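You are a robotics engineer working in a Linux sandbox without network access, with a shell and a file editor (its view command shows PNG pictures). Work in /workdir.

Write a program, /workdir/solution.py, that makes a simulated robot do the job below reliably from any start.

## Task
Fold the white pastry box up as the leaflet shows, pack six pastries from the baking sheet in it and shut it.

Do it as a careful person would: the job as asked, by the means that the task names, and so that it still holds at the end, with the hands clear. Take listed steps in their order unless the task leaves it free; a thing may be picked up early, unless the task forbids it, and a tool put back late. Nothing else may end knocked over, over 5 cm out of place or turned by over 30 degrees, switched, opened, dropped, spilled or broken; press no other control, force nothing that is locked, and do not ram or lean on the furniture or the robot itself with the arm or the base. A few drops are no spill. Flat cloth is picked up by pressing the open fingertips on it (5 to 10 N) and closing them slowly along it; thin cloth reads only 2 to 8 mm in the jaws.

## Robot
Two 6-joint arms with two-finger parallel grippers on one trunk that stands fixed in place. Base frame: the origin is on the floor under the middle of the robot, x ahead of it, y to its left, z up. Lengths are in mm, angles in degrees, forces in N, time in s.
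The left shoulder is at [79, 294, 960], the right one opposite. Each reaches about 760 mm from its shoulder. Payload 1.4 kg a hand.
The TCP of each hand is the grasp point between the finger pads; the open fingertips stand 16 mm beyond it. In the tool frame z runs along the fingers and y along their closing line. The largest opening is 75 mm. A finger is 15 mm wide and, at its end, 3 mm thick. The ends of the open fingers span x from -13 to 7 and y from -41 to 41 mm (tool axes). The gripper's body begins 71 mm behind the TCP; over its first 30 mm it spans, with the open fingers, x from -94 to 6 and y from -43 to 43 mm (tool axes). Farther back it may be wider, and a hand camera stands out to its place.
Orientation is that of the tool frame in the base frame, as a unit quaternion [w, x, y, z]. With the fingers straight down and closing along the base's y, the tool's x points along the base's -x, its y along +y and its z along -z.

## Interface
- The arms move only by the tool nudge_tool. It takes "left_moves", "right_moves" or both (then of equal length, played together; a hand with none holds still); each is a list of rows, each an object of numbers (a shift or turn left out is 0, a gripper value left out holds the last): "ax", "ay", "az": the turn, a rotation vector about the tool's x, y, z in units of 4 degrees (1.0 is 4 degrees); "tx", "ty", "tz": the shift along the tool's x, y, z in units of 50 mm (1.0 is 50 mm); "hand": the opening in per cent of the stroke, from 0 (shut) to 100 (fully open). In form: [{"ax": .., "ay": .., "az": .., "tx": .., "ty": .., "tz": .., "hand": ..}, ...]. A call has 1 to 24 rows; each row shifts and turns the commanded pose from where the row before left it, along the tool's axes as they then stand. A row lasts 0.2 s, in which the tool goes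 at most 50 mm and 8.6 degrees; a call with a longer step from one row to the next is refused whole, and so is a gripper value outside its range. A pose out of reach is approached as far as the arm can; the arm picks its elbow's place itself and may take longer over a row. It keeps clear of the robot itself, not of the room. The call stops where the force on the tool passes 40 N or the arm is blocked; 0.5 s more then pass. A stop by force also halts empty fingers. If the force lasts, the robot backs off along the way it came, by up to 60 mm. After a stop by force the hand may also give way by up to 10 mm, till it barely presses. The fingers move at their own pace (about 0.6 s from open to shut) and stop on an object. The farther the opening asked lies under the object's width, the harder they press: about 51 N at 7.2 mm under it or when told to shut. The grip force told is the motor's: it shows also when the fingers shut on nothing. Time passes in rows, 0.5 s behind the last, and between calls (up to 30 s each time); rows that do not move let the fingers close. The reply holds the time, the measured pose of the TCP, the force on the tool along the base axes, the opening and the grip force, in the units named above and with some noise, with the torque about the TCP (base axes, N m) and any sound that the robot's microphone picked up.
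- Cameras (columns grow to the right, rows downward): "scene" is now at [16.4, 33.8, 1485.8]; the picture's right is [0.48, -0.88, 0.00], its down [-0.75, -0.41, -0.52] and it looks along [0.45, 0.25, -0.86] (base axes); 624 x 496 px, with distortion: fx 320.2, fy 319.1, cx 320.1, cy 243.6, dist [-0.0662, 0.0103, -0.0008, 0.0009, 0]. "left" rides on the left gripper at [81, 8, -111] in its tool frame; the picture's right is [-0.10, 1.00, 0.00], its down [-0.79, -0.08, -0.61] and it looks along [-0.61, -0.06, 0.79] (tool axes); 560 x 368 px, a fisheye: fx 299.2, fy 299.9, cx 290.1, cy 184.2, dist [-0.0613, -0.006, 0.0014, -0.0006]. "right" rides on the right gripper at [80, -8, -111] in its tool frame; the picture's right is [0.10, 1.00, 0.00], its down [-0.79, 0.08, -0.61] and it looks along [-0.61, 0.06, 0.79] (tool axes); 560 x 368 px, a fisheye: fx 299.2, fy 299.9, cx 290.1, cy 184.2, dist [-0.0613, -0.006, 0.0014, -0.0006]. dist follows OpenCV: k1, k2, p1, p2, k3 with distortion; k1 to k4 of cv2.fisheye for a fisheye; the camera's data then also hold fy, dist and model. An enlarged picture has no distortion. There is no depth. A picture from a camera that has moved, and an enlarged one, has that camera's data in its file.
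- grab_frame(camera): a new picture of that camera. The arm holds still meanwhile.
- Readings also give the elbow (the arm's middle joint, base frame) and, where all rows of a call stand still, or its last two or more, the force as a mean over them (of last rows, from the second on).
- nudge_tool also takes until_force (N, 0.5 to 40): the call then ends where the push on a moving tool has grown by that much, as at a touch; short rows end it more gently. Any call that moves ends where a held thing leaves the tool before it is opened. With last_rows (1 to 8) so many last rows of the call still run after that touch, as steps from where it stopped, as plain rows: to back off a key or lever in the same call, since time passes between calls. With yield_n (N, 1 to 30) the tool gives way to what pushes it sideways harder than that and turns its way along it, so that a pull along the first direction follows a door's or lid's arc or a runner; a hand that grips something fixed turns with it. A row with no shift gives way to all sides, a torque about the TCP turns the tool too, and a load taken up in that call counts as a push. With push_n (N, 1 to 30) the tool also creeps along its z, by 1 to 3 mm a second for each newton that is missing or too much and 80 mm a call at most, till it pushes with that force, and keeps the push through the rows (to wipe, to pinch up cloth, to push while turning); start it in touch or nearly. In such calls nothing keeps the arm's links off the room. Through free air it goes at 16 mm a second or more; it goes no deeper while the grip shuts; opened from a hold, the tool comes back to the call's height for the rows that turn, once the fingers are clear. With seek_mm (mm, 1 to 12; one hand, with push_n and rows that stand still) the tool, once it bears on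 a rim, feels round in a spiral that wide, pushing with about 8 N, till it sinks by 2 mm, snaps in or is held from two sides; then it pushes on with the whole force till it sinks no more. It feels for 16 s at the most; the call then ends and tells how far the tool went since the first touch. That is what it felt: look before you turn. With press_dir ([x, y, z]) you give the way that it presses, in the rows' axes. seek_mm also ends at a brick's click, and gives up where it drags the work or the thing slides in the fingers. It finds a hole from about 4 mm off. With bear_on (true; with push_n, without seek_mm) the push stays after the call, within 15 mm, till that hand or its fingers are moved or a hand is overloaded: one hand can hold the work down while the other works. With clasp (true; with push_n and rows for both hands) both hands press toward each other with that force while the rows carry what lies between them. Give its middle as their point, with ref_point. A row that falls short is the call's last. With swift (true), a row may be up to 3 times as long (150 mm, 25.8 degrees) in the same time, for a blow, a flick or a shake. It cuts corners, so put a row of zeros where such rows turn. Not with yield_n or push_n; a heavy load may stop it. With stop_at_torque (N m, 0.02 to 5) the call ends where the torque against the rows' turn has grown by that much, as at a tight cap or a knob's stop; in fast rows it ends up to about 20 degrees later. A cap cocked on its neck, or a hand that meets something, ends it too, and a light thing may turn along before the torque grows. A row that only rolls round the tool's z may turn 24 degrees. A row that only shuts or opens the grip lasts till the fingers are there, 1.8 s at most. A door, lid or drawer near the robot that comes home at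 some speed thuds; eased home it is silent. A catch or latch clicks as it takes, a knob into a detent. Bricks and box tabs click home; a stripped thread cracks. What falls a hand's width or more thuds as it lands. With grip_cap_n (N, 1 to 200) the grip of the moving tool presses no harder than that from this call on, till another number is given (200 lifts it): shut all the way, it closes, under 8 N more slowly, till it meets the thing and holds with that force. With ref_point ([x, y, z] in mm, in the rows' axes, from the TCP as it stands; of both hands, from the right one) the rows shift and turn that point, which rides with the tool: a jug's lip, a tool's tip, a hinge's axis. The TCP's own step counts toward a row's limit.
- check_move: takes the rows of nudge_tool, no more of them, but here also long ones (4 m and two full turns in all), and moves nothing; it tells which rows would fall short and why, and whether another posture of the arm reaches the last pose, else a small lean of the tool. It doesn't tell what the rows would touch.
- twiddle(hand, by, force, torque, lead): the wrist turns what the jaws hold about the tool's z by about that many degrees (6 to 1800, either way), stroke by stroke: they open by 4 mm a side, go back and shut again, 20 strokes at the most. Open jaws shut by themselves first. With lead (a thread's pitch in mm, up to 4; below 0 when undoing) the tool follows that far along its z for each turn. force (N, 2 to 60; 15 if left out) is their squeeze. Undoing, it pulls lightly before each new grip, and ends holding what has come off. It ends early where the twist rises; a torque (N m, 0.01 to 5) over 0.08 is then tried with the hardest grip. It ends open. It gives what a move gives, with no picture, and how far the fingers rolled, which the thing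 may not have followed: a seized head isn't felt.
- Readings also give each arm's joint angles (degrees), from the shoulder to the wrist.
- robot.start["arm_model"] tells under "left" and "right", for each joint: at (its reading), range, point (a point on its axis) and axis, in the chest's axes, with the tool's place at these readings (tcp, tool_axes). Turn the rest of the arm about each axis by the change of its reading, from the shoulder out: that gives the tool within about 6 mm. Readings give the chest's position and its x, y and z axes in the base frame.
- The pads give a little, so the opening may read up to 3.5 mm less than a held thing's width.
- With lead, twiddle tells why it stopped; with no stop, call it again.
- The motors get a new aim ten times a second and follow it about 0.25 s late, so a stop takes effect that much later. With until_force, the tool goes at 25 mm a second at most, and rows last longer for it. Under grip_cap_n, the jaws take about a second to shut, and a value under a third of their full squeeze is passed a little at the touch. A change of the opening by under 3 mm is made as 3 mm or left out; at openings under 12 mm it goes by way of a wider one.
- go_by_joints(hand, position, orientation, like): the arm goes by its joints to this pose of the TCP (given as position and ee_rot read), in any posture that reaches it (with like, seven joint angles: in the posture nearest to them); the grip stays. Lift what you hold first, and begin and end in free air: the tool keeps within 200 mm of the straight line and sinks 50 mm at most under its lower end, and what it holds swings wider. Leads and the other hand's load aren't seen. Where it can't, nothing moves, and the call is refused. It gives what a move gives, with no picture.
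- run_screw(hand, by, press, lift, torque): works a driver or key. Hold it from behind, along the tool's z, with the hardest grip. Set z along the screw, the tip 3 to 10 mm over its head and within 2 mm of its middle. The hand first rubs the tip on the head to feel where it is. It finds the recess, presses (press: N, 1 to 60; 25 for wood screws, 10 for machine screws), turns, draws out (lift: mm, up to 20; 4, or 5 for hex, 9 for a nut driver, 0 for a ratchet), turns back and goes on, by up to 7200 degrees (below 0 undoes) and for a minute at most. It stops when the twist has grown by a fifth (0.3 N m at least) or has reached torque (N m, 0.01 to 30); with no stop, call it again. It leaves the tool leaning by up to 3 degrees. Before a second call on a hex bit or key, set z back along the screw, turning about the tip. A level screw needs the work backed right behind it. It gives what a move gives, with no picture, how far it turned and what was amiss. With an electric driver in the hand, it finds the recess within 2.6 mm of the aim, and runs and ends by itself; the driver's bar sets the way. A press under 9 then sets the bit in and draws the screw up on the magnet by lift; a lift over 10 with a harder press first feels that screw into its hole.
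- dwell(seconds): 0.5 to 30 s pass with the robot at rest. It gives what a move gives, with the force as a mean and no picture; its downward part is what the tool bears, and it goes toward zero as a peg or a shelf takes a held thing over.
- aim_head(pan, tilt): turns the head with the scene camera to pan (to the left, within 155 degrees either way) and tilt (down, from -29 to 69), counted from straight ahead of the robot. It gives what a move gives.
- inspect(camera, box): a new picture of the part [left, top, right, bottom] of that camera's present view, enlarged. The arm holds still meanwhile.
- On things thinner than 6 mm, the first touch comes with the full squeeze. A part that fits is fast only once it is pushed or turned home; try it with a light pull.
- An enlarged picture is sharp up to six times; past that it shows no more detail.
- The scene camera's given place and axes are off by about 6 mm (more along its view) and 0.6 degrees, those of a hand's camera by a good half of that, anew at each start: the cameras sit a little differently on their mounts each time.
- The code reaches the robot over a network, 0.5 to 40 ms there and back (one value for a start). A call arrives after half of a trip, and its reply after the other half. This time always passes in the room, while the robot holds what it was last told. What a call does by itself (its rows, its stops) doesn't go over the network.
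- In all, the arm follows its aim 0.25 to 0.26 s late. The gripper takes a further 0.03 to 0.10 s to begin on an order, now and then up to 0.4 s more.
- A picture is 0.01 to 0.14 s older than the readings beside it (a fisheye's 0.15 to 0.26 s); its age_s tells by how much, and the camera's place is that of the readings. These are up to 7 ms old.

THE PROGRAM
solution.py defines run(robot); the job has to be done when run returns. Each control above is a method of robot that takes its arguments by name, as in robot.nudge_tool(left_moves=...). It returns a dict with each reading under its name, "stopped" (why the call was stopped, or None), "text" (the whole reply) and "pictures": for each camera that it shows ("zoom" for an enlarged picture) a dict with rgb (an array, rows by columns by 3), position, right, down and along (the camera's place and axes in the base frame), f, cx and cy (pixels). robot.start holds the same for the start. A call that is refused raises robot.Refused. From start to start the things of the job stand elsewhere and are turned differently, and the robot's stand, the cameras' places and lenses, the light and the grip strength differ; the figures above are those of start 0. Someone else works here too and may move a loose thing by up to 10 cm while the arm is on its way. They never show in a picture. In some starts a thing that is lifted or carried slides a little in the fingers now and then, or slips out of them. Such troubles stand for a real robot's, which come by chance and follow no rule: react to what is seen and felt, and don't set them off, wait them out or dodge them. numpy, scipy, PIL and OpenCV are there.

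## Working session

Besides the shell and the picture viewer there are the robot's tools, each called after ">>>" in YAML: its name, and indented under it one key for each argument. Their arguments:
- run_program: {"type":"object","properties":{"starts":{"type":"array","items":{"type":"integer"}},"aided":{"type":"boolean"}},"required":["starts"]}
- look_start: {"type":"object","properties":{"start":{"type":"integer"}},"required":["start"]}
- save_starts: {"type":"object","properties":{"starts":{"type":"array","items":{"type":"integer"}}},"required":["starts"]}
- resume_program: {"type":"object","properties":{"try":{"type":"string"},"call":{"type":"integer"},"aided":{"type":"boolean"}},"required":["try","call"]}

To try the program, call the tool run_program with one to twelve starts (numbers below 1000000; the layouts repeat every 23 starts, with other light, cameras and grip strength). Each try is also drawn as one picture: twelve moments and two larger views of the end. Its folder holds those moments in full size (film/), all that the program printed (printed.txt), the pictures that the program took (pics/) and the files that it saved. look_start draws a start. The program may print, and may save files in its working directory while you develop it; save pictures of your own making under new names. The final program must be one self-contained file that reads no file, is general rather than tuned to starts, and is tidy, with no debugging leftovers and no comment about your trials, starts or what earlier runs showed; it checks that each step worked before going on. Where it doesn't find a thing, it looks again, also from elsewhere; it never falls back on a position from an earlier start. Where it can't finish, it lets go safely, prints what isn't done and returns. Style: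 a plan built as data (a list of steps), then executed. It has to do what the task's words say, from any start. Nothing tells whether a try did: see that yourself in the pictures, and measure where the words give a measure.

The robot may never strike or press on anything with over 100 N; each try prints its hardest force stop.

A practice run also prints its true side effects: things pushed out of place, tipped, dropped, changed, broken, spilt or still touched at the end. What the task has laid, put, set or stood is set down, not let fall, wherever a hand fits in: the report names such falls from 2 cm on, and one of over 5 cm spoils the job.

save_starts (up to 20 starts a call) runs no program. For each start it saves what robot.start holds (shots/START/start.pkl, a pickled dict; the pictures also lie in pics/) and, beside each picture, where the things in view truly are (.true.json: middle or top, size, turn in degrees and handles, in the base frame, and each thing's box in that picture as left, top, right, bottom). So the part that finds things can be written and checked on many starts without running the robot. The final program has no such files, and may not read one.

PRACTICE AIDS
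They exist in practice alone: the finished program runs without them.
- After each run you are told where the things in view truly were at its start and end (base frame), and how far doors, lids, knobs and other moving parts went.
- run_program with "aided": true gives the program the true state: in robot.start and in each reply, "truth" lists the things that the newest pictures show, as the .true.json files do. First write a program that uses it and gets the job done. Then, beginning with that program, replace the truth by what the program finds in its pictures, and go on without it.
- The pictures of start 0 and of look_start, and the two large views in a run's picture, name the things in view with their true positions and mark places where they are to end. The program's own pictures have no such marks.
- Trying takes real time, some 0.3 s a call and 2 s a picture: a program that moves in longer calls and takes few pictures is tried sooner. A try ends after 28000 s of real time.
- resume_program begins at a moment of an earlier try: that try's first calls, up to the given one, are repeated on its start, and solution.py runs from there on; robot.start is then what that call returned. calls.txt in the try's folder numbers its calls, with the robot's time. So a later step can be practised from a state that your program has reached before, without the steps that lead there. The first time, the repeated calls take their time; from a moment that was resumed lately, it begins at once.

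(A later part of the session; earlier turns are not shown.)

>>> run_program:
  starts: [23,25,32,40]
  aided: true

```text
start 23: the program ran to its end; ended at 1256 s after 734 calls; force stops 0; side effects: none; picture: runs/080_start23/film.png
truly, at the start (base frame, mm): white pastry box middle [367.0, 307.0, 741.0], turned -106.0 degrees; pastry middle [379.0, -146.0, 753.0], turned 140.0 degrees; white pastry box inside top [369.0, 307.0, 743.0], turned -106.0 degrees; pastry middle [450.0, -115.0, 753.0], turned -2.0 degrees; pastry middle [420.0, -43.0, 753.0], turned 89.0 degrees; pastry middle [317.0, -2.0, 753.0], turned 67.0 degrees; pastry middle [389.0, 29.0, 753.0], turned -26.0 degrees; pastry middle [348.0, -74.0, 753.0], turned -33.0 degrees; white pastry box right side middle [334.0, 188.0, 741.0], turned to 0.0 degrees (shut 90.0, open 0.0); white pastry box right front ear middle [238.0, 215.0, 741.0], turned to -0.0 degrees (shut 90.0, open 0.0); white pastry box front wall middle [272.0, 333.0, 741.0], turned to -0.0 degrees (shut 90.0, open 0.0); white pastry box right back ear middle [428.0, 163.0, 741.0], turned to 0.0 degrees (shut 90.0, open 0.0); white pastry box wall top middle [248.0, 340.0, 741.0], turned to -0.0 degrees (shut 90.0, open 0.0); white pastry box back wall middle [462.0, 281.0, 741.0], turned to -0.0 degrees (shut 90.0, open 0.0); white pastry box inner wall middle [225.0, 347.0, 741.0], turned to 0.0 degrees (shut 90.0, open 0.0); white pastry box left side middle [400.0, 426.0, 741.0], turned to 0.0 degrees (shut 90.0, open 0.0)
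truly, at the end (base frame, mm): white pastry box middle [425.0, 237.0, 741.0], turned 27.0 degrees; pastry middle [460.0, 300.0, 752.0], turned 103.0 degrees; white pastry box inside top [424.0, 239.0, 743.0], turned 27.0 degrees; pastry middle [413.0, 275.0, 752.0], turned 71.0 degrees; pastry middle [358.0, 243.0, 752.0], turned 167.0 degrees; pastry middle [489.0, 243.0, 752.0], turned 13.0 degrees; pastry middle [440.0, 217.0, 752.0], turned 60.0 degrees; pastry middle [385.0, 190.0, 752.0], turned -136.0 degrees; white pastry box back wall middle [389.0, 306.0, 763.0], turned to 87.2 degrees (shut 90.0, open 0.0); white pastry box lid middle [422.0, 244.0, 781.0], turned to 95.4 degrees (shut 90.0, open 0.0); white pastry box right lid wing middle [509.0, 286.0, 765.0], turned to 91.5 degrees (shut 90.0, open 0.0); white pastry box left lid wing middle [338.0, 198.0, 765.0], turned to 92.7 degrees (shut 90.0, open 0.0); white pastry box right side middle [515.0, 284.0, 763.0], turned to 89.8 degrees (shut 90.0, open 0.0); white pastry box left side middle [335.0, 191.0, 763.0], turned to 89.7 degrees (shut 90.0, open 0.0); white pastry box wall top middle [459.0, 172.0, 785.0], turned to 83.7 degrees (shut 90.0, open 0.0); white pastry box lid flap middle [455.0, 180.0, 761.0], turned to 84.1 degrees (shut 90.0, open 0.0)
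truly, parts that move: white pastry box right side turns from 90 (shut) to 0 (open) degrees: 0 at the start, 0 to 150.2 on the way, 89.8 at the end; white pastry box right front ear turns from 90 (shut) to 0 (open) degrees: -0 at the start, -36.6 to 150.8 on the way, 89.5 at the end; white pastry box front wall turns from 90 (shut) to 0 (open) degrees: -0 at the start, -1.6 to 90.8 on the way, 89.3 at the end; white pastry box right back ear turns from 90 (shut) to 0 (open) degrees: 0 at the start, -37.2 to 150.8 on the way, 89.3 at the end; white pastry box wall top turns from 90 (shut) to 0 (open) degrees: -0 at the start, -0.1 to 98.1 on the way, 83.7 at the end; white pastry box back wall turns from 90 (shut) to 0 (open) degrees: -0 at the start, -1 to 90.6 on the way, 87.2 at the end; white pastry box inner wall turns from 90 (shut) to 0 (open) degrees: 0 at the start, 0 to 109.8 on the way, 95.4 at the end; white pastry box left side turns from 90 (shut) to 0 (open) degrees: 0 at the start, 0 to 148.5 on the way, 89.7 at the end
all done

start 25: the program ran to its end; ended at 1355 s after 759 calls; force stops 0; side effects: none; picture: runs/080_start25/film.png
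truly, at the start (base frame, mm): white pastry box middle [544.0, 107.0, 741.0], turned -20.0 degrees; pastry middle [479.0, -227.0, 753.0], turned 78.0 degrees; white pastry box inside top [544.0, 109.0, 743.0], turned -20.0 degrees; pastry middle [386.0, -167.0, 753.0], turned 56.0 degrees; pastry middle [419.0, -320.0, 753.0], turned 129.0 degrees; pastry middle [462.0, -151.0, 753.0], turned -37.0 degrees; pastry middle [403.0, -243.0, 753.0], turned -44.0 degrees; pastry middle [495.0, -303.0, 753.0], turned -13.0 degrees; baking sheet middle [441.0, -235.0, 744.0], turned 102.0 degrees; white pastry box left front ear middle [394.0, 54.0, 741.0], turned to -0.0 degrees (shut 90.0, open 0.0); white pastry box left side middle [428.0, 149.0, 741.0], turned to 0.0 degrees (shut 90.0, open 0.0); white pastry box inner wall middle [494.0, -32.0, 741.0], turned to 0.0 degrees (shut 90.0, open 0.0); white pastry box wall top middle [502.0, -9.0, 741.0], turned to -0.0 degrees (shut 90.0, open 0.0); white pastry box front wall middle [511.0, 15.0, 741.0], turned to -0.0 degrees (shut 90.0, open 0.0); white pastry box left back ear middle [461.0, 241.0, 741.0], turned to 0.0 degrees (shut 90.0, open 0.0); leaflet middle [698.0, -285.0, 873.0], turned -88.0 degrees
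truly, at the end (base frame, mm): white pastry box middle [433.0, 237.0, 741.0], turned 28.0 degrees; white pastry box inside top [432.0, 239.0, 743.0], turned 28.0 degrees; pastry middle [409.0, 266.0, 752.0], turned 125.0 degrees; pastry middle [364.0, 231.0, 752.0], turned -156.0 degrees; pastry middle [499.0, 234.0, 752.0], turned 52.0 degrees; pastry middle [445.0, 212.0, 752.0], turned 92.0 degrees; pastry middle [398.0, 184.0, 752.0], turned -93.0 degrees; white pastry box back wall middle [397.0, 306.0, 763.0], turned to 87.2 degrees (shut 90.0, open 0.0); white pastry box left back ear middle [331.0, 267.0, 763.0], turned to 89.3 degrees (shut 90.0, open 0.0); white pastry box lid middle [430.0, 244.0, 781.0], turned to 95.4 degrees (shut 90.0, open 0.0); baking sheet middle [441.0, -236.0, 744.0], turned 102.0 degrees; white pastry box right lid wing middle [516.0, 286.0, 765.0], turned to 92.1 degrees (shut 90.0, open 0.0); white pastry box left lid wing middle [345.0, 197.0, 765.0], turned to 91.3 degrees (shut 90.0, open 0.0); white pastry box right side middle [523.0, 284.0, 763.0], turned to 89.7 degrees (shut 90.0, open 0.0); white pastry box left side middle [343.0, 190.0, 763.0], turned to 89.7 degrees (shut 90.0, open 0.0); white pastry box wall top middle [467.0, 172.0, 785.0], turned to 83.1 degrees (shut 90.0, open 0.0)
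truly, parts that move: white pastry box left front ear turns from 90 (shut) to 0 (open) degrees: -0 at the start, -31.6 to 149.3 on the way, 89.5 at the end; white pastry box left side turns from 90 (shut) to 0 (open) degrees: 0 at the start, 0 to 149 on the way, 89.7 at the end; white pastry box inner wall turns from 90 (shut) to 0 (open) degrees: 0 at the start, 0 to 111.1 on the way, 95.9 at the end; white pastry box wall top turns from 90 (shut) to 0 (open) degrees: -0 at the start, -0 to 98.1 on the way, 83.1 at the end; white pastry box front wall turns from 90 (shut) to 0 (open) degrees: -0 at the start, -1.4 to 90.8 on the way, 89.4 at the end; white pastry box left back ear turns from 90 (shut) to 0 (open) degrees: 0 at the start, -32.2 to 149.6 on the way, 89.3 at the end; white pastry box left lid wing turns from 90 (shut) to 0 (open) degrees: 0 at the start, 0 to 157.5 on the way, 91.3 at the end; white pastry box lid flap turns from 90 (shut) to 0 (open) degrees: 0 at the start, 0 to 103.1 on the way, 84.2 at the end
pack six pastries: a move was stopped in row 6 (left hand): the held thing left the tool; the commanded pose is now the measured one
all done

start 32: the program ran to its end; ended at 1328 s after 771 calls; force stops 0; side effects: none; picture: runs/080_start32/film.png
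truly, at the start (base frame, mm): white pastry box middle [436.0, 99.0, 741.0], turned -72.0 degrees; pastry middle [448.0, -270.0, 753.0], turned -116.0 degrees; white pastry box inside top [437.0, 99.0, 743.0], turned -72.0 degrees; pastry middle [445.0, -348.0, 753.0], turned 129.0 degrees; pastry middle [526.0, -272.0, 753.0], turned 122.0 degrees; pastry middle [450.0, -192.0, 753.0], turned 153.0 degrees; pastry middle [528.0, -194.0, 753.0], turned -65.0 degrees; pastry middle [523.0, -350.0, 753.0], turned -138.0 degrees; white pastry box inner wall middle [295.0, 54.0, 741.0], turned to -0.0 degrees (shut 90.0, open 0.0); white pastry box wall top middle [318.0, 61.0, 741.0], turned to -0.0 degrees (shut 90.0, open 0.0); white pastry box front wall middle [342.0, 69.0, 741.0], turned to -0.0 degrees (shut 90.0, open 0.0); white pastry box right front ear middle [377.0, -49.0, 741.0], turned to -0.0 degrees (shut 90.0, open 0.0); white pastry box left front ear middle [303.0, 186.0, 741.0], turned to 0.0 degrees (shut 90.0, open 0.0); white pastry box right side middle [473.0, -19.0, 741.0], turned to 0.0 degrees (shut 90.0, open 0.0); white pastry box left side middle [398.0, 216.0, 741.0], turned to 0.0 degrees (shut 90.0, open 0.0); baking sheet middle [487.0, -271.0, 744.0], turned -92.0 degrees
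truly, at the end (base frame, mm): white pastry box middle [430.0, 236.0, 741.0], turned 27.0 degrees; pastry middle [465.0, 294.0, 752.0], turned -158.0 degrees; white pastry box inside top [429.0, 238.0, 743.0], turned 27.0 degrees; pastry middle [415.0, 272.0, 752.0], turned -9.0 degrees; white pastry box back wall middle [395.0, 306.0, 763.0], turned to 87.2 degrees (shut 90.0, open 0.0); white pastry box right back ear middle [466.0, 337.0, 763.0], turned to 89.3 degrees (shut 90.0, open 0.0); white pastry box left back ear middle [328.0, 267.0, 763.0], turned to 89.3 degrees (shut 90.0, open 0.0); white pastry box lid middle [427.0, 243.0, 781.0], turned to 95.4 degrees (shut 90.0, open 0.0); baking sheet middle [487.0, -271.0, 744.0], turned -92.0 degrees; white pastry box right lid wing middle [514.0, 284.0, 765.0], turned to 92.6 degrees (shut 90.0, open 0.0); white pastry box left lid wing middle [342.0, 197.0, 765.0], turned to 91.7 degrees (shut 90.0, open 0.0); white pastry box right side middle [521.0, 282.0, 763.0], turned to 89.7 degrees (shut 90.0, open 0.0); white pastry box left side middle [339.0, 191.0, 763.0], turned to 89.7 degrees (shut 90.0, open 0.0); white pastry box wall top middle [463.0, 171.0, 785.0], turned to 83.2 degrees (shut 90.0, open 0.0); white pastry box lid flap middle [459.0, 178.0, 761.0], turned to 84.2 degrees (shut 90.0, open 0.0); white pastry box inner wall middle [462.0, 174.0, 764.0], turned to 95.8 degrees (shut 90.0, open 0.0)
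truly, parts that move: white pastry box inner wall turns from 90 (shut) to 0 (open) degrees: -0 at the start, -0 to 110.1 on the way, 95.8 at the end; white pastry box wall top turns from 90 (shut) to 0 (open) degrees: -0 at the start, -0 to 98.3 on the way, 83.2 at the end; white pastry box front wall turns from 90 (shut) to 0 (open) degrees: -0 at the start, -1.6 to 90.9 on the way, 89.3 at the end; white pastry box right front ear turns from 90 (shut) to 0 (open) degrees: -0 at the start, -36.2 to 151.5 on the way, 89.5 at the end; white pastry box left front ear turns from 90 (shut) to 0 (open) degrees: 0 at the start, -31.2 to 150.6 on the way, 89.5 at the end; white pastry box right side turns from 90 (shut) to 0 (open) degrees: 0 at the start, 0 to 150.2 on the way, 89.7 at the end; white pastry box left side turns from 90 (shut) to 0 (open) degrees: 0 at the start, 0 to 149 on the way, 89.7 at the end; white pastry box left back ear turns from 90 (shut) to 0 (open) degrees: 0 at the start, -31.9 to 152 on the way, 89.3 at the end
all done

start 40: the program ran to its end; ended at 1380 s after 807 calls; force stops 0; side effects: none; picture: runs/080_start40/film.png
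truly, at the start (base frame, mm): white pastry box middle [288.0, 134.0, 741.0], turned -90.0 degrees; pastry middle [314.0, -237.0, 753.0], turned 117.0 degrees; white pastry box inside top [289.0, 134.0, 743.0], turned -90.0 degrees; pastry middle [411.0, -184.0, 753.0], turned 140.0 degrees; pastry middle [486.0, -206.0, 753.0], turned 48.0 degrees; pastry middle [389.0, -259.0, 753.0], turned 18.0 degrees; pastry middle [464.0, -280.0, 753.0], turned -170.0 degrees; pastry middle [336.0, -162.0, 753.0], turned 24.0 degrees; white pastry box right side middle [287.0, 11.0, 741.0], turned to 0.0 degrees (shut 90.0, open 0.0); white pastry box right front ear middle [186.0, 12.0, 741.0], turned to -0.0 degrees (shut 90.0, open 0.0); white pastry box right back ear middle [384.0, 10.0, 741.0], turned to 0.0 degrees (shut 90.0, open 0.0); white pastry box front wall middle [189.0, 135.0, 741.0], turned to -0.0 degrees (shut 90.0, open 0.0); white pastry box wall top middle [164.0, 135.0, 741.0], turned to -0.0 degrees (shut 90.0, open 0.0); white pastry box back wall middle [386.0, 133.0, 741.0], turned to -0.0 degrees (shut 90.0, open 0.0); white pastry box inner wall middle [140.0, 135.0, 741.0], turned to -0.0 degrees (shut 90.0, open 0.0); baking sheet middle [400.0, -221.0, 744.0], turned 164.0 degrees
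truly, at the end (base frame, mm): white pastry box middle [424.0, 233.0, 741.0], turned 26.0 degrees; white pastry box inside top [423.0, 234.0, 743.0], turned 26.0 degrees; pastry middle [478.0, 234.0, 752.0], turned 170.0 degrees; pastry middle [428.0, 206.0, 752.0], turned 4.0 degrees; pastry middle [386.0, 184.0, 752.0], turned -143.0 degrees; white pastry box back wall middle [389.0, 302.0, 763.0], turned to 87.2 degrees (shut 90.0, open 0.0); white pastry box lid middle [421.0, 239.0, 781.0], turned to 95.4 degrees (shut 90.0, open 0.0); white pastry box right lid wing middle [508.0, 280.0, 765.0], turned to 91.9 degrees (shut 90.0, open 0.0); white pastry box left lid wing middle [335.0, 194.0, 765.0], turned to 91.4 degrees (shut 90.0, open 0.0); white pastry box right side middle [515.0, 278.0, 763.0], turned to 89.7 degrees (shut 90.0, open 0.0); red t-shirt middle [611.0, 608.0, 778.0], its own corners (two of the hem, then the upper outer ends) [[611.0, 534.0, 741.0], [597.0, 607.0, 741.0], [704.0, 661.0, 741.0], [526.0, 558.0, 741.0]], the middle of its top edge [620.0, 687.0, 747.0], 19% lying open; white pastry box left side middle [333.0, 188.0, 763.0], turned to 89.7 degrees (shut 90.0, open 0.0); baking sheet middle [400.0, -221.0, 744.0], turned 164.0 degrees; white pastry box wall top middle [456.0, 167.0, 785.0], turned to 84.3 degrees (shut 90.0, open 0.0); white pastry box lid flap middle [453.0, 174.0, 761.0], turned to 84.1 degrees (shut 90.0, open 0.0); white pastry box inner wall middle [455.0, 170.0, 764.0], turned to 94.7 degrees (shut 90.0, open 0.0)
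truly, parts that move: white pastry box right side turns from 90 (shut) to 0 (open) degrees: 0 at the start, 0 to 149.8 on the way, 89.7 at the end; white pastry box right front ear turns from 90 (shut) to 0 (open) degrees: -0 at the start, -34.7 to 150.4 on the way, 89.5 at the end; white pastry box right back ear turns from 90 (shut) to 0 (open) degrees: 0 at the start, -35.3 to 150.7 on the way, 89.3 at the end; white pastry box front wall turns from 90 (shut) to 0 (open) degrees: -0 at the start, -1.9 to 90.7 on the way, 89.3 at the end; white pastry box wall top turns from 90 (shut) to 0 (open) degrees: -0 at the start, -0 to 98.1 on the way, 84.3 at the end; white pastry box back wall turns from 90 (shut) to 0 (open) degrees: -0 at the start, -1 to 90.6 on the way, 87.2 at the end; white pastry box inner wall turns from 90 (shut) to 0 (open) degrees: -0 at the start, -0 to 109.4 on the way, 94.7 at the end; white pastry box left side turns from 90 (shut) to 0 (open) degrees: 0 at the start, 0 to 150 on the way, 89.7 at the end
pack six pastries: a move was stopped in row 5 (right hand): the held thing left the tool; the commanded pose is now the measured one
all done
```

```bash
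cd /workdir; N=20 W=170 dev/sum 080; grep -h "ASTRAY\|crowded" runs/080*/log.txt | cut -c1-120 | head -20; for s in 23 25 32 40; do echo -- $s; W=100 dev/lg 080_$s 1 3 | grep "^\[" | sed 's/| err.*//' | tr '\n' ';' | sed -E 's/q[0-9]+\/[0-9]+ //g'; echo; done
```

```text
--- 080_start23: 0:0 1:48 2:94 3:151 4:151 5:179 6:193 7:226 8:249 9:270 10:304 11:331 12:390 13:417 14:444 15:472 16:487 17:523 18:651 99:734 
      1 [734 1245s] q271/304 [420.7 239.6  27.5] rbe=78 bw=87 l=95 rlw=70 llw=80 lf=60 | err [-0.  -0.1  0.1] rbe-11 rlw-21 llw-13 WRONG rs=90 rbe=89 bw=87 ls=90 lbe=89 rlw=92 l=
      1 ALL DONE
      1 end 1245s real 2393s
--- 080_start25: 0:0 1:48 2:92 3:92 4:134 5:162 6:176 7:208 8:230 9:251 10:288 11:315 12:376 13:403 14:430 15:459 16:486 17:533 18:681 99:759 
      1 FAILED pack six pastries a move was stopped in row 6 (left hand): the held thing left the tool; the commanded pose is now the measured one
      1 [759 1355s] q256/301 [427.9 232.3  27.1] rbe=78 bw=87 l=95 rlw=83 llw=79 lf=59 | err [ 0.9  1.  -0.4] rlw-9 llw-12 wt-3 WRONG ls=90 wt=83 lbe=89 llw=91 l=95 bw=87 rs=90 r
      1 ALL DONE
      1 end 1355s real 2581s
--- 080_start32: 0:0 1:48 2:104 3:104 4:179 5:207 6:221 7:253 8:276 9:296 10:318 11:346 12:406 13:433 14:460 15:488 16:515 17:562 18:692 99:771 
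      1 SHORT ["right hand out of reach, approached as far as the arm can: row 1 (row 1: the arm can't take that pose from this posture; short by 0.0 mm and 4.0 degrees)"]
      1 [771 1317s] q261/301 [425.8 233.8  26.4] rbe=78 bw=86 l=95 rlw=77 llw=79 lf=60 | err [-0.1 -0.1  0.5] rbe-11 rlw-15 llw-13 wt-3 lf-24 WRONG wt=83 rs=90 ls=90 lbe=89 llw=9
      1 ALL DONE
      1 end 1317s real 2463s
--- 080_start40: 0:0 1:47 2:104 3:104 4:192 5:220 6:234 7:266 8:289 9:310 10:333 11:360 12:418 13:444 14:471 15:510 16:537 17:572 18:726 99:807 
      1 FAILED pack six pastries a move was stopped in row 5 (right hand): the held thing left the tool; the commanded pose is now the measured one
      1 [807 1368s] q251/295 [421.1 238.6  27.6] rbe=78 bw=86 l=94 rlw=98 llw=78 lf=61 | err [-1.6  0.2  0.3] rlw+7 llw-14 wt-4 lf-23 iw+5 WRONG rs=90 wt=84 bw=87 iw=95 ls=90 llw
      1 ALL DONE
      1 end 1368s real 2582s
ASTRAY right False [-0.2  1.  -1.2  0.   0.  -0. ]
ASTRAY right False [-0.2 -0.3  1.2 -0.7 -0.6  0.5]
ASTRAY left False [ 0.3  1.1 -0.8  0.1  0.2  0. ]
ASTRAY left False [ 0.4  1.  -0.3  0.1  0.2  0.6]
ASTRAY left False [-0.1  0.3 -1.1  0.5 -0.3  0.5]
ASTRAY left False [ 0.5  0.2 -0.3  0.1  0.6  1. ]
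ASTRAY left False [ 0.3  0.8 -1.1  0.8  0.2  0.5]
ASTRAY left False [ 0.7  1.  -1.   0.6 -0.1 -0.3]
ASTRAY right False [ 0.2  0.5 -1.1  0.2  0.4 -0.1]
ASTRAY left False [ 1.  -0.4  0.7 -0.6  0.6  1. ]
ASTRAY left False [ 0.4  1.  -0.6  0.2 -0.  -0.3]
ASTRAY left False [-0.1  0.9 -1.2  0.8 -0.1 -0.1]
ASTRAY right False [-0.1 -1.1  1.9 -0.5  0.3 -0.2]
ASTRAY right False [ 0.2  1.  -1.2  0.7 -0.2 -0.6]
ASTRAY left False [ 0.1 -0.2  1.4 -1.1  0.1 -0.2]
ASTRAY left False [-0.2  0.8 -1.1  0.9 -0.5 -0.7]
ASTRAY left False [ 0.2 -0.2  1.6 -1.4  0.5 -0. ]
ASTRAY left False [ 0.2  0.6 -1.   0.8  0.2  0.2]
ASTRAY left False [-0.1  0.8 -1.   0.3  0.1 -0.2]
ASTRAY right False [-0.   1.3 -2.1  1.  -0.   0. ]
-- 23
[63 92s] [ 363. 310.6 -105.5] rs=4 ;[78 111s] [ 363.5 310.8 -105.4] rs=18 ;[94 130s] [ 363.4 310.7 -105.4] rs=43 ;[106 150s] [401.2 304.1 -91.7] rs=47 ;[121 168s] [402. 302.8 -91.5] ls=4 ;[136 185s] [402.6 301.7 -91.4] ls=15 ;[151 203s] [403.1 298.7 -91.3] ls=38 ;
-- 25
[59 94s] [451.8 204.7 -27.6] ;[76 122s] [451.9 204.6 -27.7] ls=10 ;[92 148s] [452.9 204. -27.6] ls=31 ;[104 169s] [401.1 272.2 -91.4] ls=51 ;[119 189s] [401.3 272.9 -91.4] rs=11 ;[134 208s] [401.9 274.6 -91.5] rs=34 ;
-- 32
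[59 89s] [423.5 209.4 -77.3] ;[74 106s] [422.8 211.2 -77.5] ls=-0 ;[89 124s] [422.8 211.3 -77.6] ls=14 ;[104 143s] [424.2 208.2 -77.4] ls=30 ;[116 160s] [402.7 274. -91. ] ls=47 ;[132 180s] [402.8 273.8 -90.9] rs=4 ;[148 200s] [402.6 272.9 -90.7] rs=5 ;[164 220s] [403.5 275.8 -90.9] rs=6 ;[179 239s] [403.9 277. -91. ] rs=30 ;
-- 40
[58 87s] [405.4 247.6 -96.6] ;[74 106s] [405.7 247.6 -96.6] ls=9 ;[89 124s] [406.4 244.1 -96.3] ls=10 ;[104 143s] [407.1 239.5 -95.9] ls=25 ;[116 159s] [399.3 269.7 -91.7] ls=46 ;[131 178s] [399.9 269.8 -91.7] rs=1 ;[146 197s] [400.2 270.5 -91.7] rs=6 ;[162 217s] [400.8 272.6 -91.8] rs=7 ;[177 237s] [402.3 277.5 -92.2] rs=13 ;[192 257s] [403.2 280.1 -92.3] rs=31 ;
```

View /workdir/runs/080_start25/film.png

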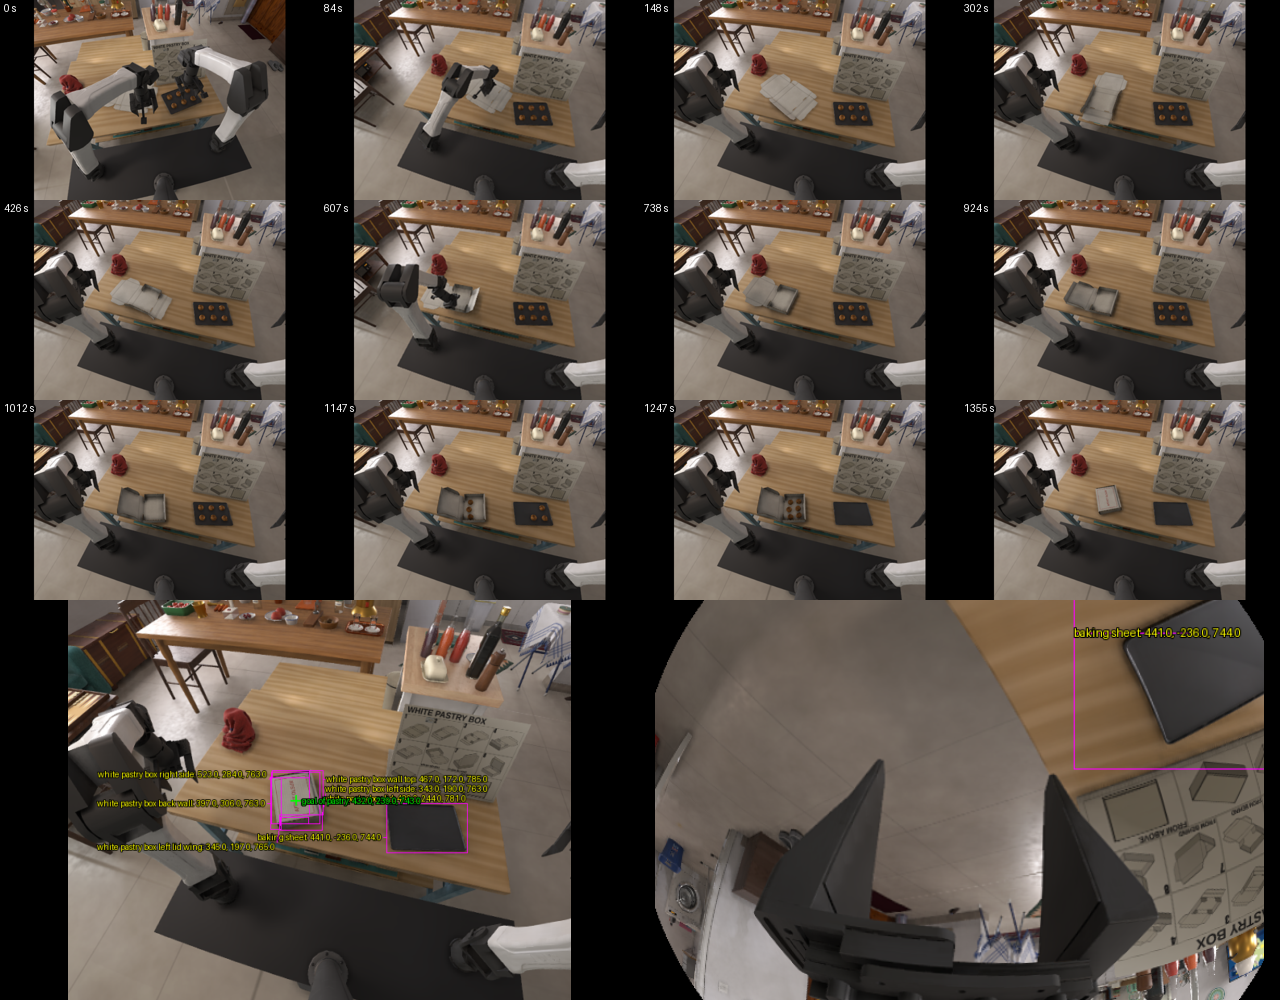

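```bash
cd /workdir; for s in 32 40 23; do echo -- $s; W=150 dev/lg 080_$s 1 3 | grep -v "pose\|take\|pinch\|ASTRAY\|^==" | sed -E 's/ box \[[^]]*\]//; s/bw\??=-?[0-9]+//; s/\| err.*//; s/(anchor|outer) \[ ?([-0-9.]+) +[-0-9.]+ +([-0-9.]+) ?\]/\1 \2 \3/g; s/q[0-9]+\/[0-9]+ //'; done
```

```text
-- 32
 dragged [ 3.2 -1.8 -0.3] [-0.6 4.6 -9.1]
[59 89s] [423.5 209.4 -77.3] 
 lever ((-25.0), 1) 0.0 exp 51.6 [ 0.5 -0.6 0. ]
 pressed 0.0 gap 60.5 anchor -94.7 2. outer -155.1 -0.5 F [ 0.2 0.2 -15.6] rs?=0 ls=0 
 closed 7.0 gap 49.5 anchor -95.4 2.2 outer -144.9 -0.4 F [ 3.5 0.3 -16.3] rs?=0 ls=0 
 stroke 0.1 gap 40.5 anchor -96. 3.9 outer -131. 24.3 F [ 3.5 0.4 -15.9] rs?=0 ls=0 
[74 106s] [422.8 211.2 -77.5] ls=-0 
 lever ((-25.0), 1) -0.4 exp 51.6 [0.7 0. 0. ]
 pressed 0.1 gap 59.8 anchor -95.8 1.9 outer -155.5 -0.5 F [ 0.2 0.2 -15.7] rs?=0 ls=0 
 closed 7.8 gap 48.3 anchor -96.2 2.4 outer -144.4 -0.2 F [ 3.5 0.2 -16.2] rs?=0 ls=0 
 stroke 0.0 gap 40.7 anchor -99.8 4.3 outer -134.6 25.3 F [ 4.1 0.2 -15.7] rs?=0 ls=12 
[89 124s] [422.8 211.3 -77.6] ls=14 
 lever ((-25.0), 1) 14.1 exp 68.0 [ 1.2 -1.4 0. ]
 pressed 0.2 gap 74.8 anchor -75.6 2.3 outer -150.4 1. F [ -0.4 0.1 -16.4] rs?=0 ls=12 
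 closed 9.2 gap 66.7 anchor -76.1 2.1 outer -142.8 0.7 F [ 3.1 0.3 -16.6] rs?=0 ls=12 
 stroke 2.0 gap 49.9 anchor -83.9 4.9 outer -123. 35.8 F [ 4.9 0.3 -15.5] rs?=0 ls=59 
[104 143s] [424.2 208.2 -77.4] ls=30 
[116 160s] [402.7 274. -91. ] ls=47 
 lever ((25.0), -1) 0.0 exp 51.6 [ 2.9 -1.6 0. ]
 pressed 0.1 gap 59.8 anchor 95.4 2.9 outer 155.1 0.2 F [ -0.5 0.3 -16. ] rs=0 ls?=46 
 closed 9.1 gap 49.2 anchor 96.6 3.1 outer 145.8 0.6 F [ -3.9 0. -16.1] rs=1 ls?=46 
 stroke 0.0 gap 39.1 anchor 97.3 3.7 outer 131. 23.6 F [ -4. -0.3 -16. ] rs=5 ls?=46 
[132 180s] [402.8 273.8 -90.9] rs=4 
 lever ((25.0), -1) 4.3 exp 51.3 [ 1.3 -2.3 0. ]
 pressed 0.1 gap 59.1 anchor 94.7 3. outer 153.7 0.2 F [ -0.4 0.3 -15.9] rs=5 ls?=46 
 closed 14.8 gap 50.1 anchor 94.6 3.4 outer 144.7 0.9 F [ -3.8 -0.1 -15.9] rs=6 ls?=46 
 stroke 0.1 gap 40.7 anchor 96.9 3.7 outer 131.9 24.5 F [ -3.9 -0.2 -16.5] rs=6 ls?=46 
[148 200s] [402.6 272.9 -90.7] rs=5 
 reset left False [ 0.3 0.2 -0.1 -0.1 0.5 0.2]
 lever ((25.0), -1) 4.9 exp 51.2 [ 1. -0. 0.]
 pressed 0.1 gap 59.6 anchor 94. 2.8 outer 153.6 0.2 F [ -0.7 0.4 -16. ] rs=6 ls?=46 
 closed 7.4 gap 49.5 anchor 95.6 3.2 outer 145.1 0.7 F [ -4.1 0.1 -16.1] rs=6 ls?=46 
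 stroke 0.0 gap 39.6 anchor 98.3 3.8 outer 132.4 23.9 F [ -4.4 0.1 -15.4] rs=6 ls?=46 
[164 220s] [403.5 275.8 -90.9] rs=6 
 lever ((25.0), -1) 6.0 exp 68.0 [-1.1 -1.2 0. ]
 pressed 0.0 gap 75.0 anchor 76.2 2.7 outer 151.2 1. F [ 0.1 0.1 -16.3] rs=6 ls?=45 
 closed 9.6 gap 66.7 anchor 76.3 3.4 outer 143. 1.3 F [ -3.2 -0.1 -16.6] rs=7 ls?=45 
 stroke 0.0 gap 52.2 anchor 83. 4.3 outer 123.7 36.9 F [ -4.7 0.2 -15.7] rs=61 ls=45 
[179 239s] [403.9 277. -91. ] rs=30 
-- 40
 dragged [-10.1 -10.2 0.3] [ 4.5 4.3 -11.5]
[58 87s] [405.4 247.6 -96.6] 
 lever ((-25.0), 1) 0.0 exp 51.6 [0.2 2.4 0. ]
 pressed 0.2 gap 60.4 anchor -94.8 3.7 outer -155.1 1.4 F [ 0.4 0.2 -16.5] rs?=0 ls=0 
 closed 11.8 gap 50.5 anchor -96.9 3.7 outer -147.3 1.5 F [ 3.9 -0. -16.7] rs?=0 ls=0 
 stroke 0.2 gap 39.5 anchor -97.3 5.2 outer -131.5 25. F [ 3.3 -0.6 -16.5] rs?=0 ls=9 
[74 106s] [405.7 247.6 -96.6] ls=9 
 lever ((-25.0), 1) 8.6 exp 68.0 [0.6 2.3 0. ]
 pressed 0.1 gap 74.9 anchor -78.3 3.3 outer -153.2 2. F [ -0.1 -0. -16.7] rs?=0 ls=9 
 closed 10.2 gap 67.3 anchor -77. 3.7 outer -144.2 1.8 F [ 3.1 -0.1 -17. ] rs?=0 ls=9 
 stroke 0.0 gap 54.0 anchor -78.1 5.8 outer -120.9 38.7 F [ 2.8 0.3 -17.9] rs=0 ls=10 
[89 124s] [406.4 244.1 -96.3] ls=10 
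 lever ((-25.0), 1) 9.7 exp 68.0 [ 1.1 -0.3 0. ]
 pressed 0.0 gap 74.9 anchor -76.7 3.3 outer -151.6 2.4 F [ 0.1 0. -16.8] rs?=0 ls=10 
 closed 8.0 gap 65.7 anchor -77.4 3.7 outer -143.1 2.6 F [ 3.4 -0.1 -17.2] rs?=0 ls=11 
 stroke 0.1 gap 51.7 anchor -80.9 5.6 outer -121.2 38. F [ 4.2 -0.1 -16.7] rs=0 ls=22 
[104 143s] [407.1 239.5 -95.9] ls=25 
[116 159s] [399.3 269.7 -91.7] ls=46 
 lever ((25.0), -1) 0.0 exp 51.6 [0.5 0.1 0. ]
 pressed 0.1 gap 59.7 anchor 94.6 4.1 outer 154.2 1.7 F [ -0.7 0.5 -16.8] rs=0 ls?=45 
 closed 7.3 gap 50.9 anchor 95.8 4.2 outer 146.6 1.7 F [ -4.1 0.4 -17.1] rs=0 ls?=45 
 stroke 0.1 gap 42.2 anchor 95.5 4.7 outer 131.7 26.4 F [ -3.9 -0.2 -16.7] rs=0 ls?=45 
[131 178s] [399.9 269.8 -91.7] rs=1 
 lever ((25.0), -1) 1.5 exp 51.5 [-0.5 0.3 0. ]
 pressed 0.1 gap 59.3 anchor 93.7 3.9 outer 153. 1.5 F [ -0.6 0.5 -16.7] rs=0 ls?=44 
 closed 13.7 gap 52.1 anchor 93.5 4.5 outer 145.6 1.9 F [ -4.1 0.2 -16.9] rs=0 ls?=44 
 stroke 0.0 gap 42.9 anchor 93.4 4.9 outer 130.5 26.5 F [ -3.3 -0.1 -17. ] rs=8 ls=44 
[146 197s] [400.2 270.5 -91.7] rs=6 
 lever ((25.0), -1) 6.0 exp 68.0 [ 1.6 -2.8 0. ]
 pressed 0.1 gap 74.9 anchor 77.4 4. outer 152.3 2.4 F [ 0.1 0.1 -16.9] rs=8 ls?=44 
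 closed 12.4 gap 68.0 anchor 76.2 4.3 outer 144.2 1.9 F [ -3.1 -0.2 -17.1] rs=8 ls?=44 
 stroke 0.2 gap 54.0 anchor 75.7 5.2 outer 118.5 38.2 F [ -2.1 0.3 -18.5] rs=9 ls=44 
[162 217s] [400.8 272.6 -91.8] rs=7 
 lever ((25.0), -1) 7.4 exp 68.0 [-0.3 -1.1 0. ]
 pressed 0.1 gap 74.9 anchor 76.5 4.2 outer 151.4 2.6 F [ 0. 0.2 -17.3] rs=9 ls?=44 
 closed 9.7 gap 66.5 anchor 76.5 4.1 outer 143. 2.7 F [ -3.4 0.2 -17.1] rs=11 ls?=44 
 stroke 0.1 gap 51.7 anchor 77.7 5.1 outer 118.7 36.5 F [ -3. 0.4 -17.3] rs=14 ls=44 
[177 237s] [402.3 277.5 -92.2] rs=13 
 lever ((25.0), -1) 13.2 exp 68.0 [1.6 0.8 0. ]
 pressed 0.1 gap 74.9 anchor 72.3 3.8 outer 147.2 2.4 F [ 0.1 0.2 -16.7] rs=14 ls?=44 
 closed 8.3 gap 70.3 anchor 72.4 4.1 outer 142.7 2. F [ -3.3 0.2 -17.3] rs=14 ls?=44 
 stroke 0.0 gap 54.3 anchor 76.2 5.2 outer 119.6 37.8 F [ -3.4 0.7 -17.2] rs=63 ls=44 
[192 257s] [403.2 280.1 -92.3] rs=31 
-- 23
 lever ((25.0), -1) 0.0 exp 51.6 [ 1.5 -1.6 0. ]
 pressed 0.1 gap 60.5 anchor 93.2 4.8 outer 153.6 1.5 F [ 0.1 0.3 -17.2] rs=0 ls?=0 
 closed 9.9 gap 49.0 anchor 97.5 3.9 outer 146.4 1.5 F [ -3.6 0. -16.9] rs=-0 ls?=0 
 stroke 0.2 gap 38.9 anchor 98.1 5.4 outer 131.7 25.1 F [ -3.3 0.2 -16.1] rs=6 ls?=0 
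[63 92s] [ 363. 310.6 -105.5] rs=4 
 lever ((25.0), -1) 4.3 exp 51.3 [2.1 0.2 0. ]
 pressed 0.1 gap 59.5 anchor 94.1 3.4 outer 153.6 1.3 F [ -0.2 0.4 -16.1] rs=6 ls?=0 
 closed 12.7 gap 50.9 anchor 95. 3.7 outer 145.8 1.4 F [ -3.7 0.1 -16.6] rs=7 ls?=0 
 stroke 3.7 gap 43.4 anchor 98.1 5.6 outer 135.1 28.3 F [ -4. 0.1 -16.2] rs=43 ls?=0 
[78 111s] [ 363.5 310.8 -105.4] rs=18 
 lever ((25.0), -1) 18.1 exp 68.0 [ 2. -1.1 0. ]
 pressed 0.1 gap 74.9 anchor 74.6 3.5 outer 149.5 2.2 F [ 0.5 -0. -16.5] rs=20 ls?=0 
 closed 8.7 gap 68.2 anchor 74. 3.6 outer 142.1 1.6 F [ -2.7 -0.1 -17. ] rs=20 ls?=0 
 stroke 6.1 gap 49.7 anchor 75.7 6.6 outer 114.3 37.8 F [ -2.8 0.5 -18. ] rs=83 ls=0 
[94 130s] [ 363.4 310.7 -105.4] rs=43 
[106 150s] [401.2 304.1 -91.7] rs=47 
 lever ((-25.0), 1) 0.0 exp 51.6 [ 0.2 -0.6 0. ]
 pressed 0.0 gap 61.0 anchor -94.3 4.2 outer -155.3 1.7 F [ 1. 0.6 -16.7] rs?=45 ls=1 
 closed 6.3 gap 50.4 anchor -95.5 4.3 outer -145.8 1.6 F [ 4.2 0.4 -17.1] rs?=45 ls=1 
 stroke 0.0 gap 41.8 anchor -97.6 5.1 outer -133.5 26.5 F [ 4.4 -0.1 -16.1] rs?=45 ls=4 
[121 168s] [402. 302.8 -91.5] ls=4 
 lever ((-25.0), 1) 3.8 exp 51.4 [-0.5 1.3 0. ]
 pressed 0.1 gap 59.5 anchor -94.6 4.4 outer -154. 1.5 F [ 0.7 0.5 -16.7] rs?=45 ls=4 
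 closed 9.3 gap 49.2 anchor -96.7 4.5 outer -145.8 1.8 F [ 4.2 0.3 -17. ] rs?=45 ls=4 
 stroke 0.1 gap 39.8 anchor -99.4 5. outer -133.5 25.5 F [ 4.5 -0.2 -16.3] rs?=45 ls=14 
[136 185s] [402.6 301.7 -91.4] ls=15 
 lever ((-25.0), 1) 14.6 exp 68.0 [ 2.1 -0.7 0. ]
 pressed 0.0 gap 74.4 anchor -76.5 4.1 outer -150.9 3.3 F [ 0.5 0.4 -17.1] rs?=45 ls=14 
 closed 9.3 gap 63.6 anchor -78. 4.4 outer -141.6 3.1 F [ 3.8 0.1 -17.3] rs?=45 ls=15 
 stroke 0.0 gap 47.8 anchor -82.6 5.8 outer -120.8 34.5 F [ 5. 0.3 -15.5] rs=48 ls=69 
[151 203s] [403.1 298.7 -91.3] ls=38 
```

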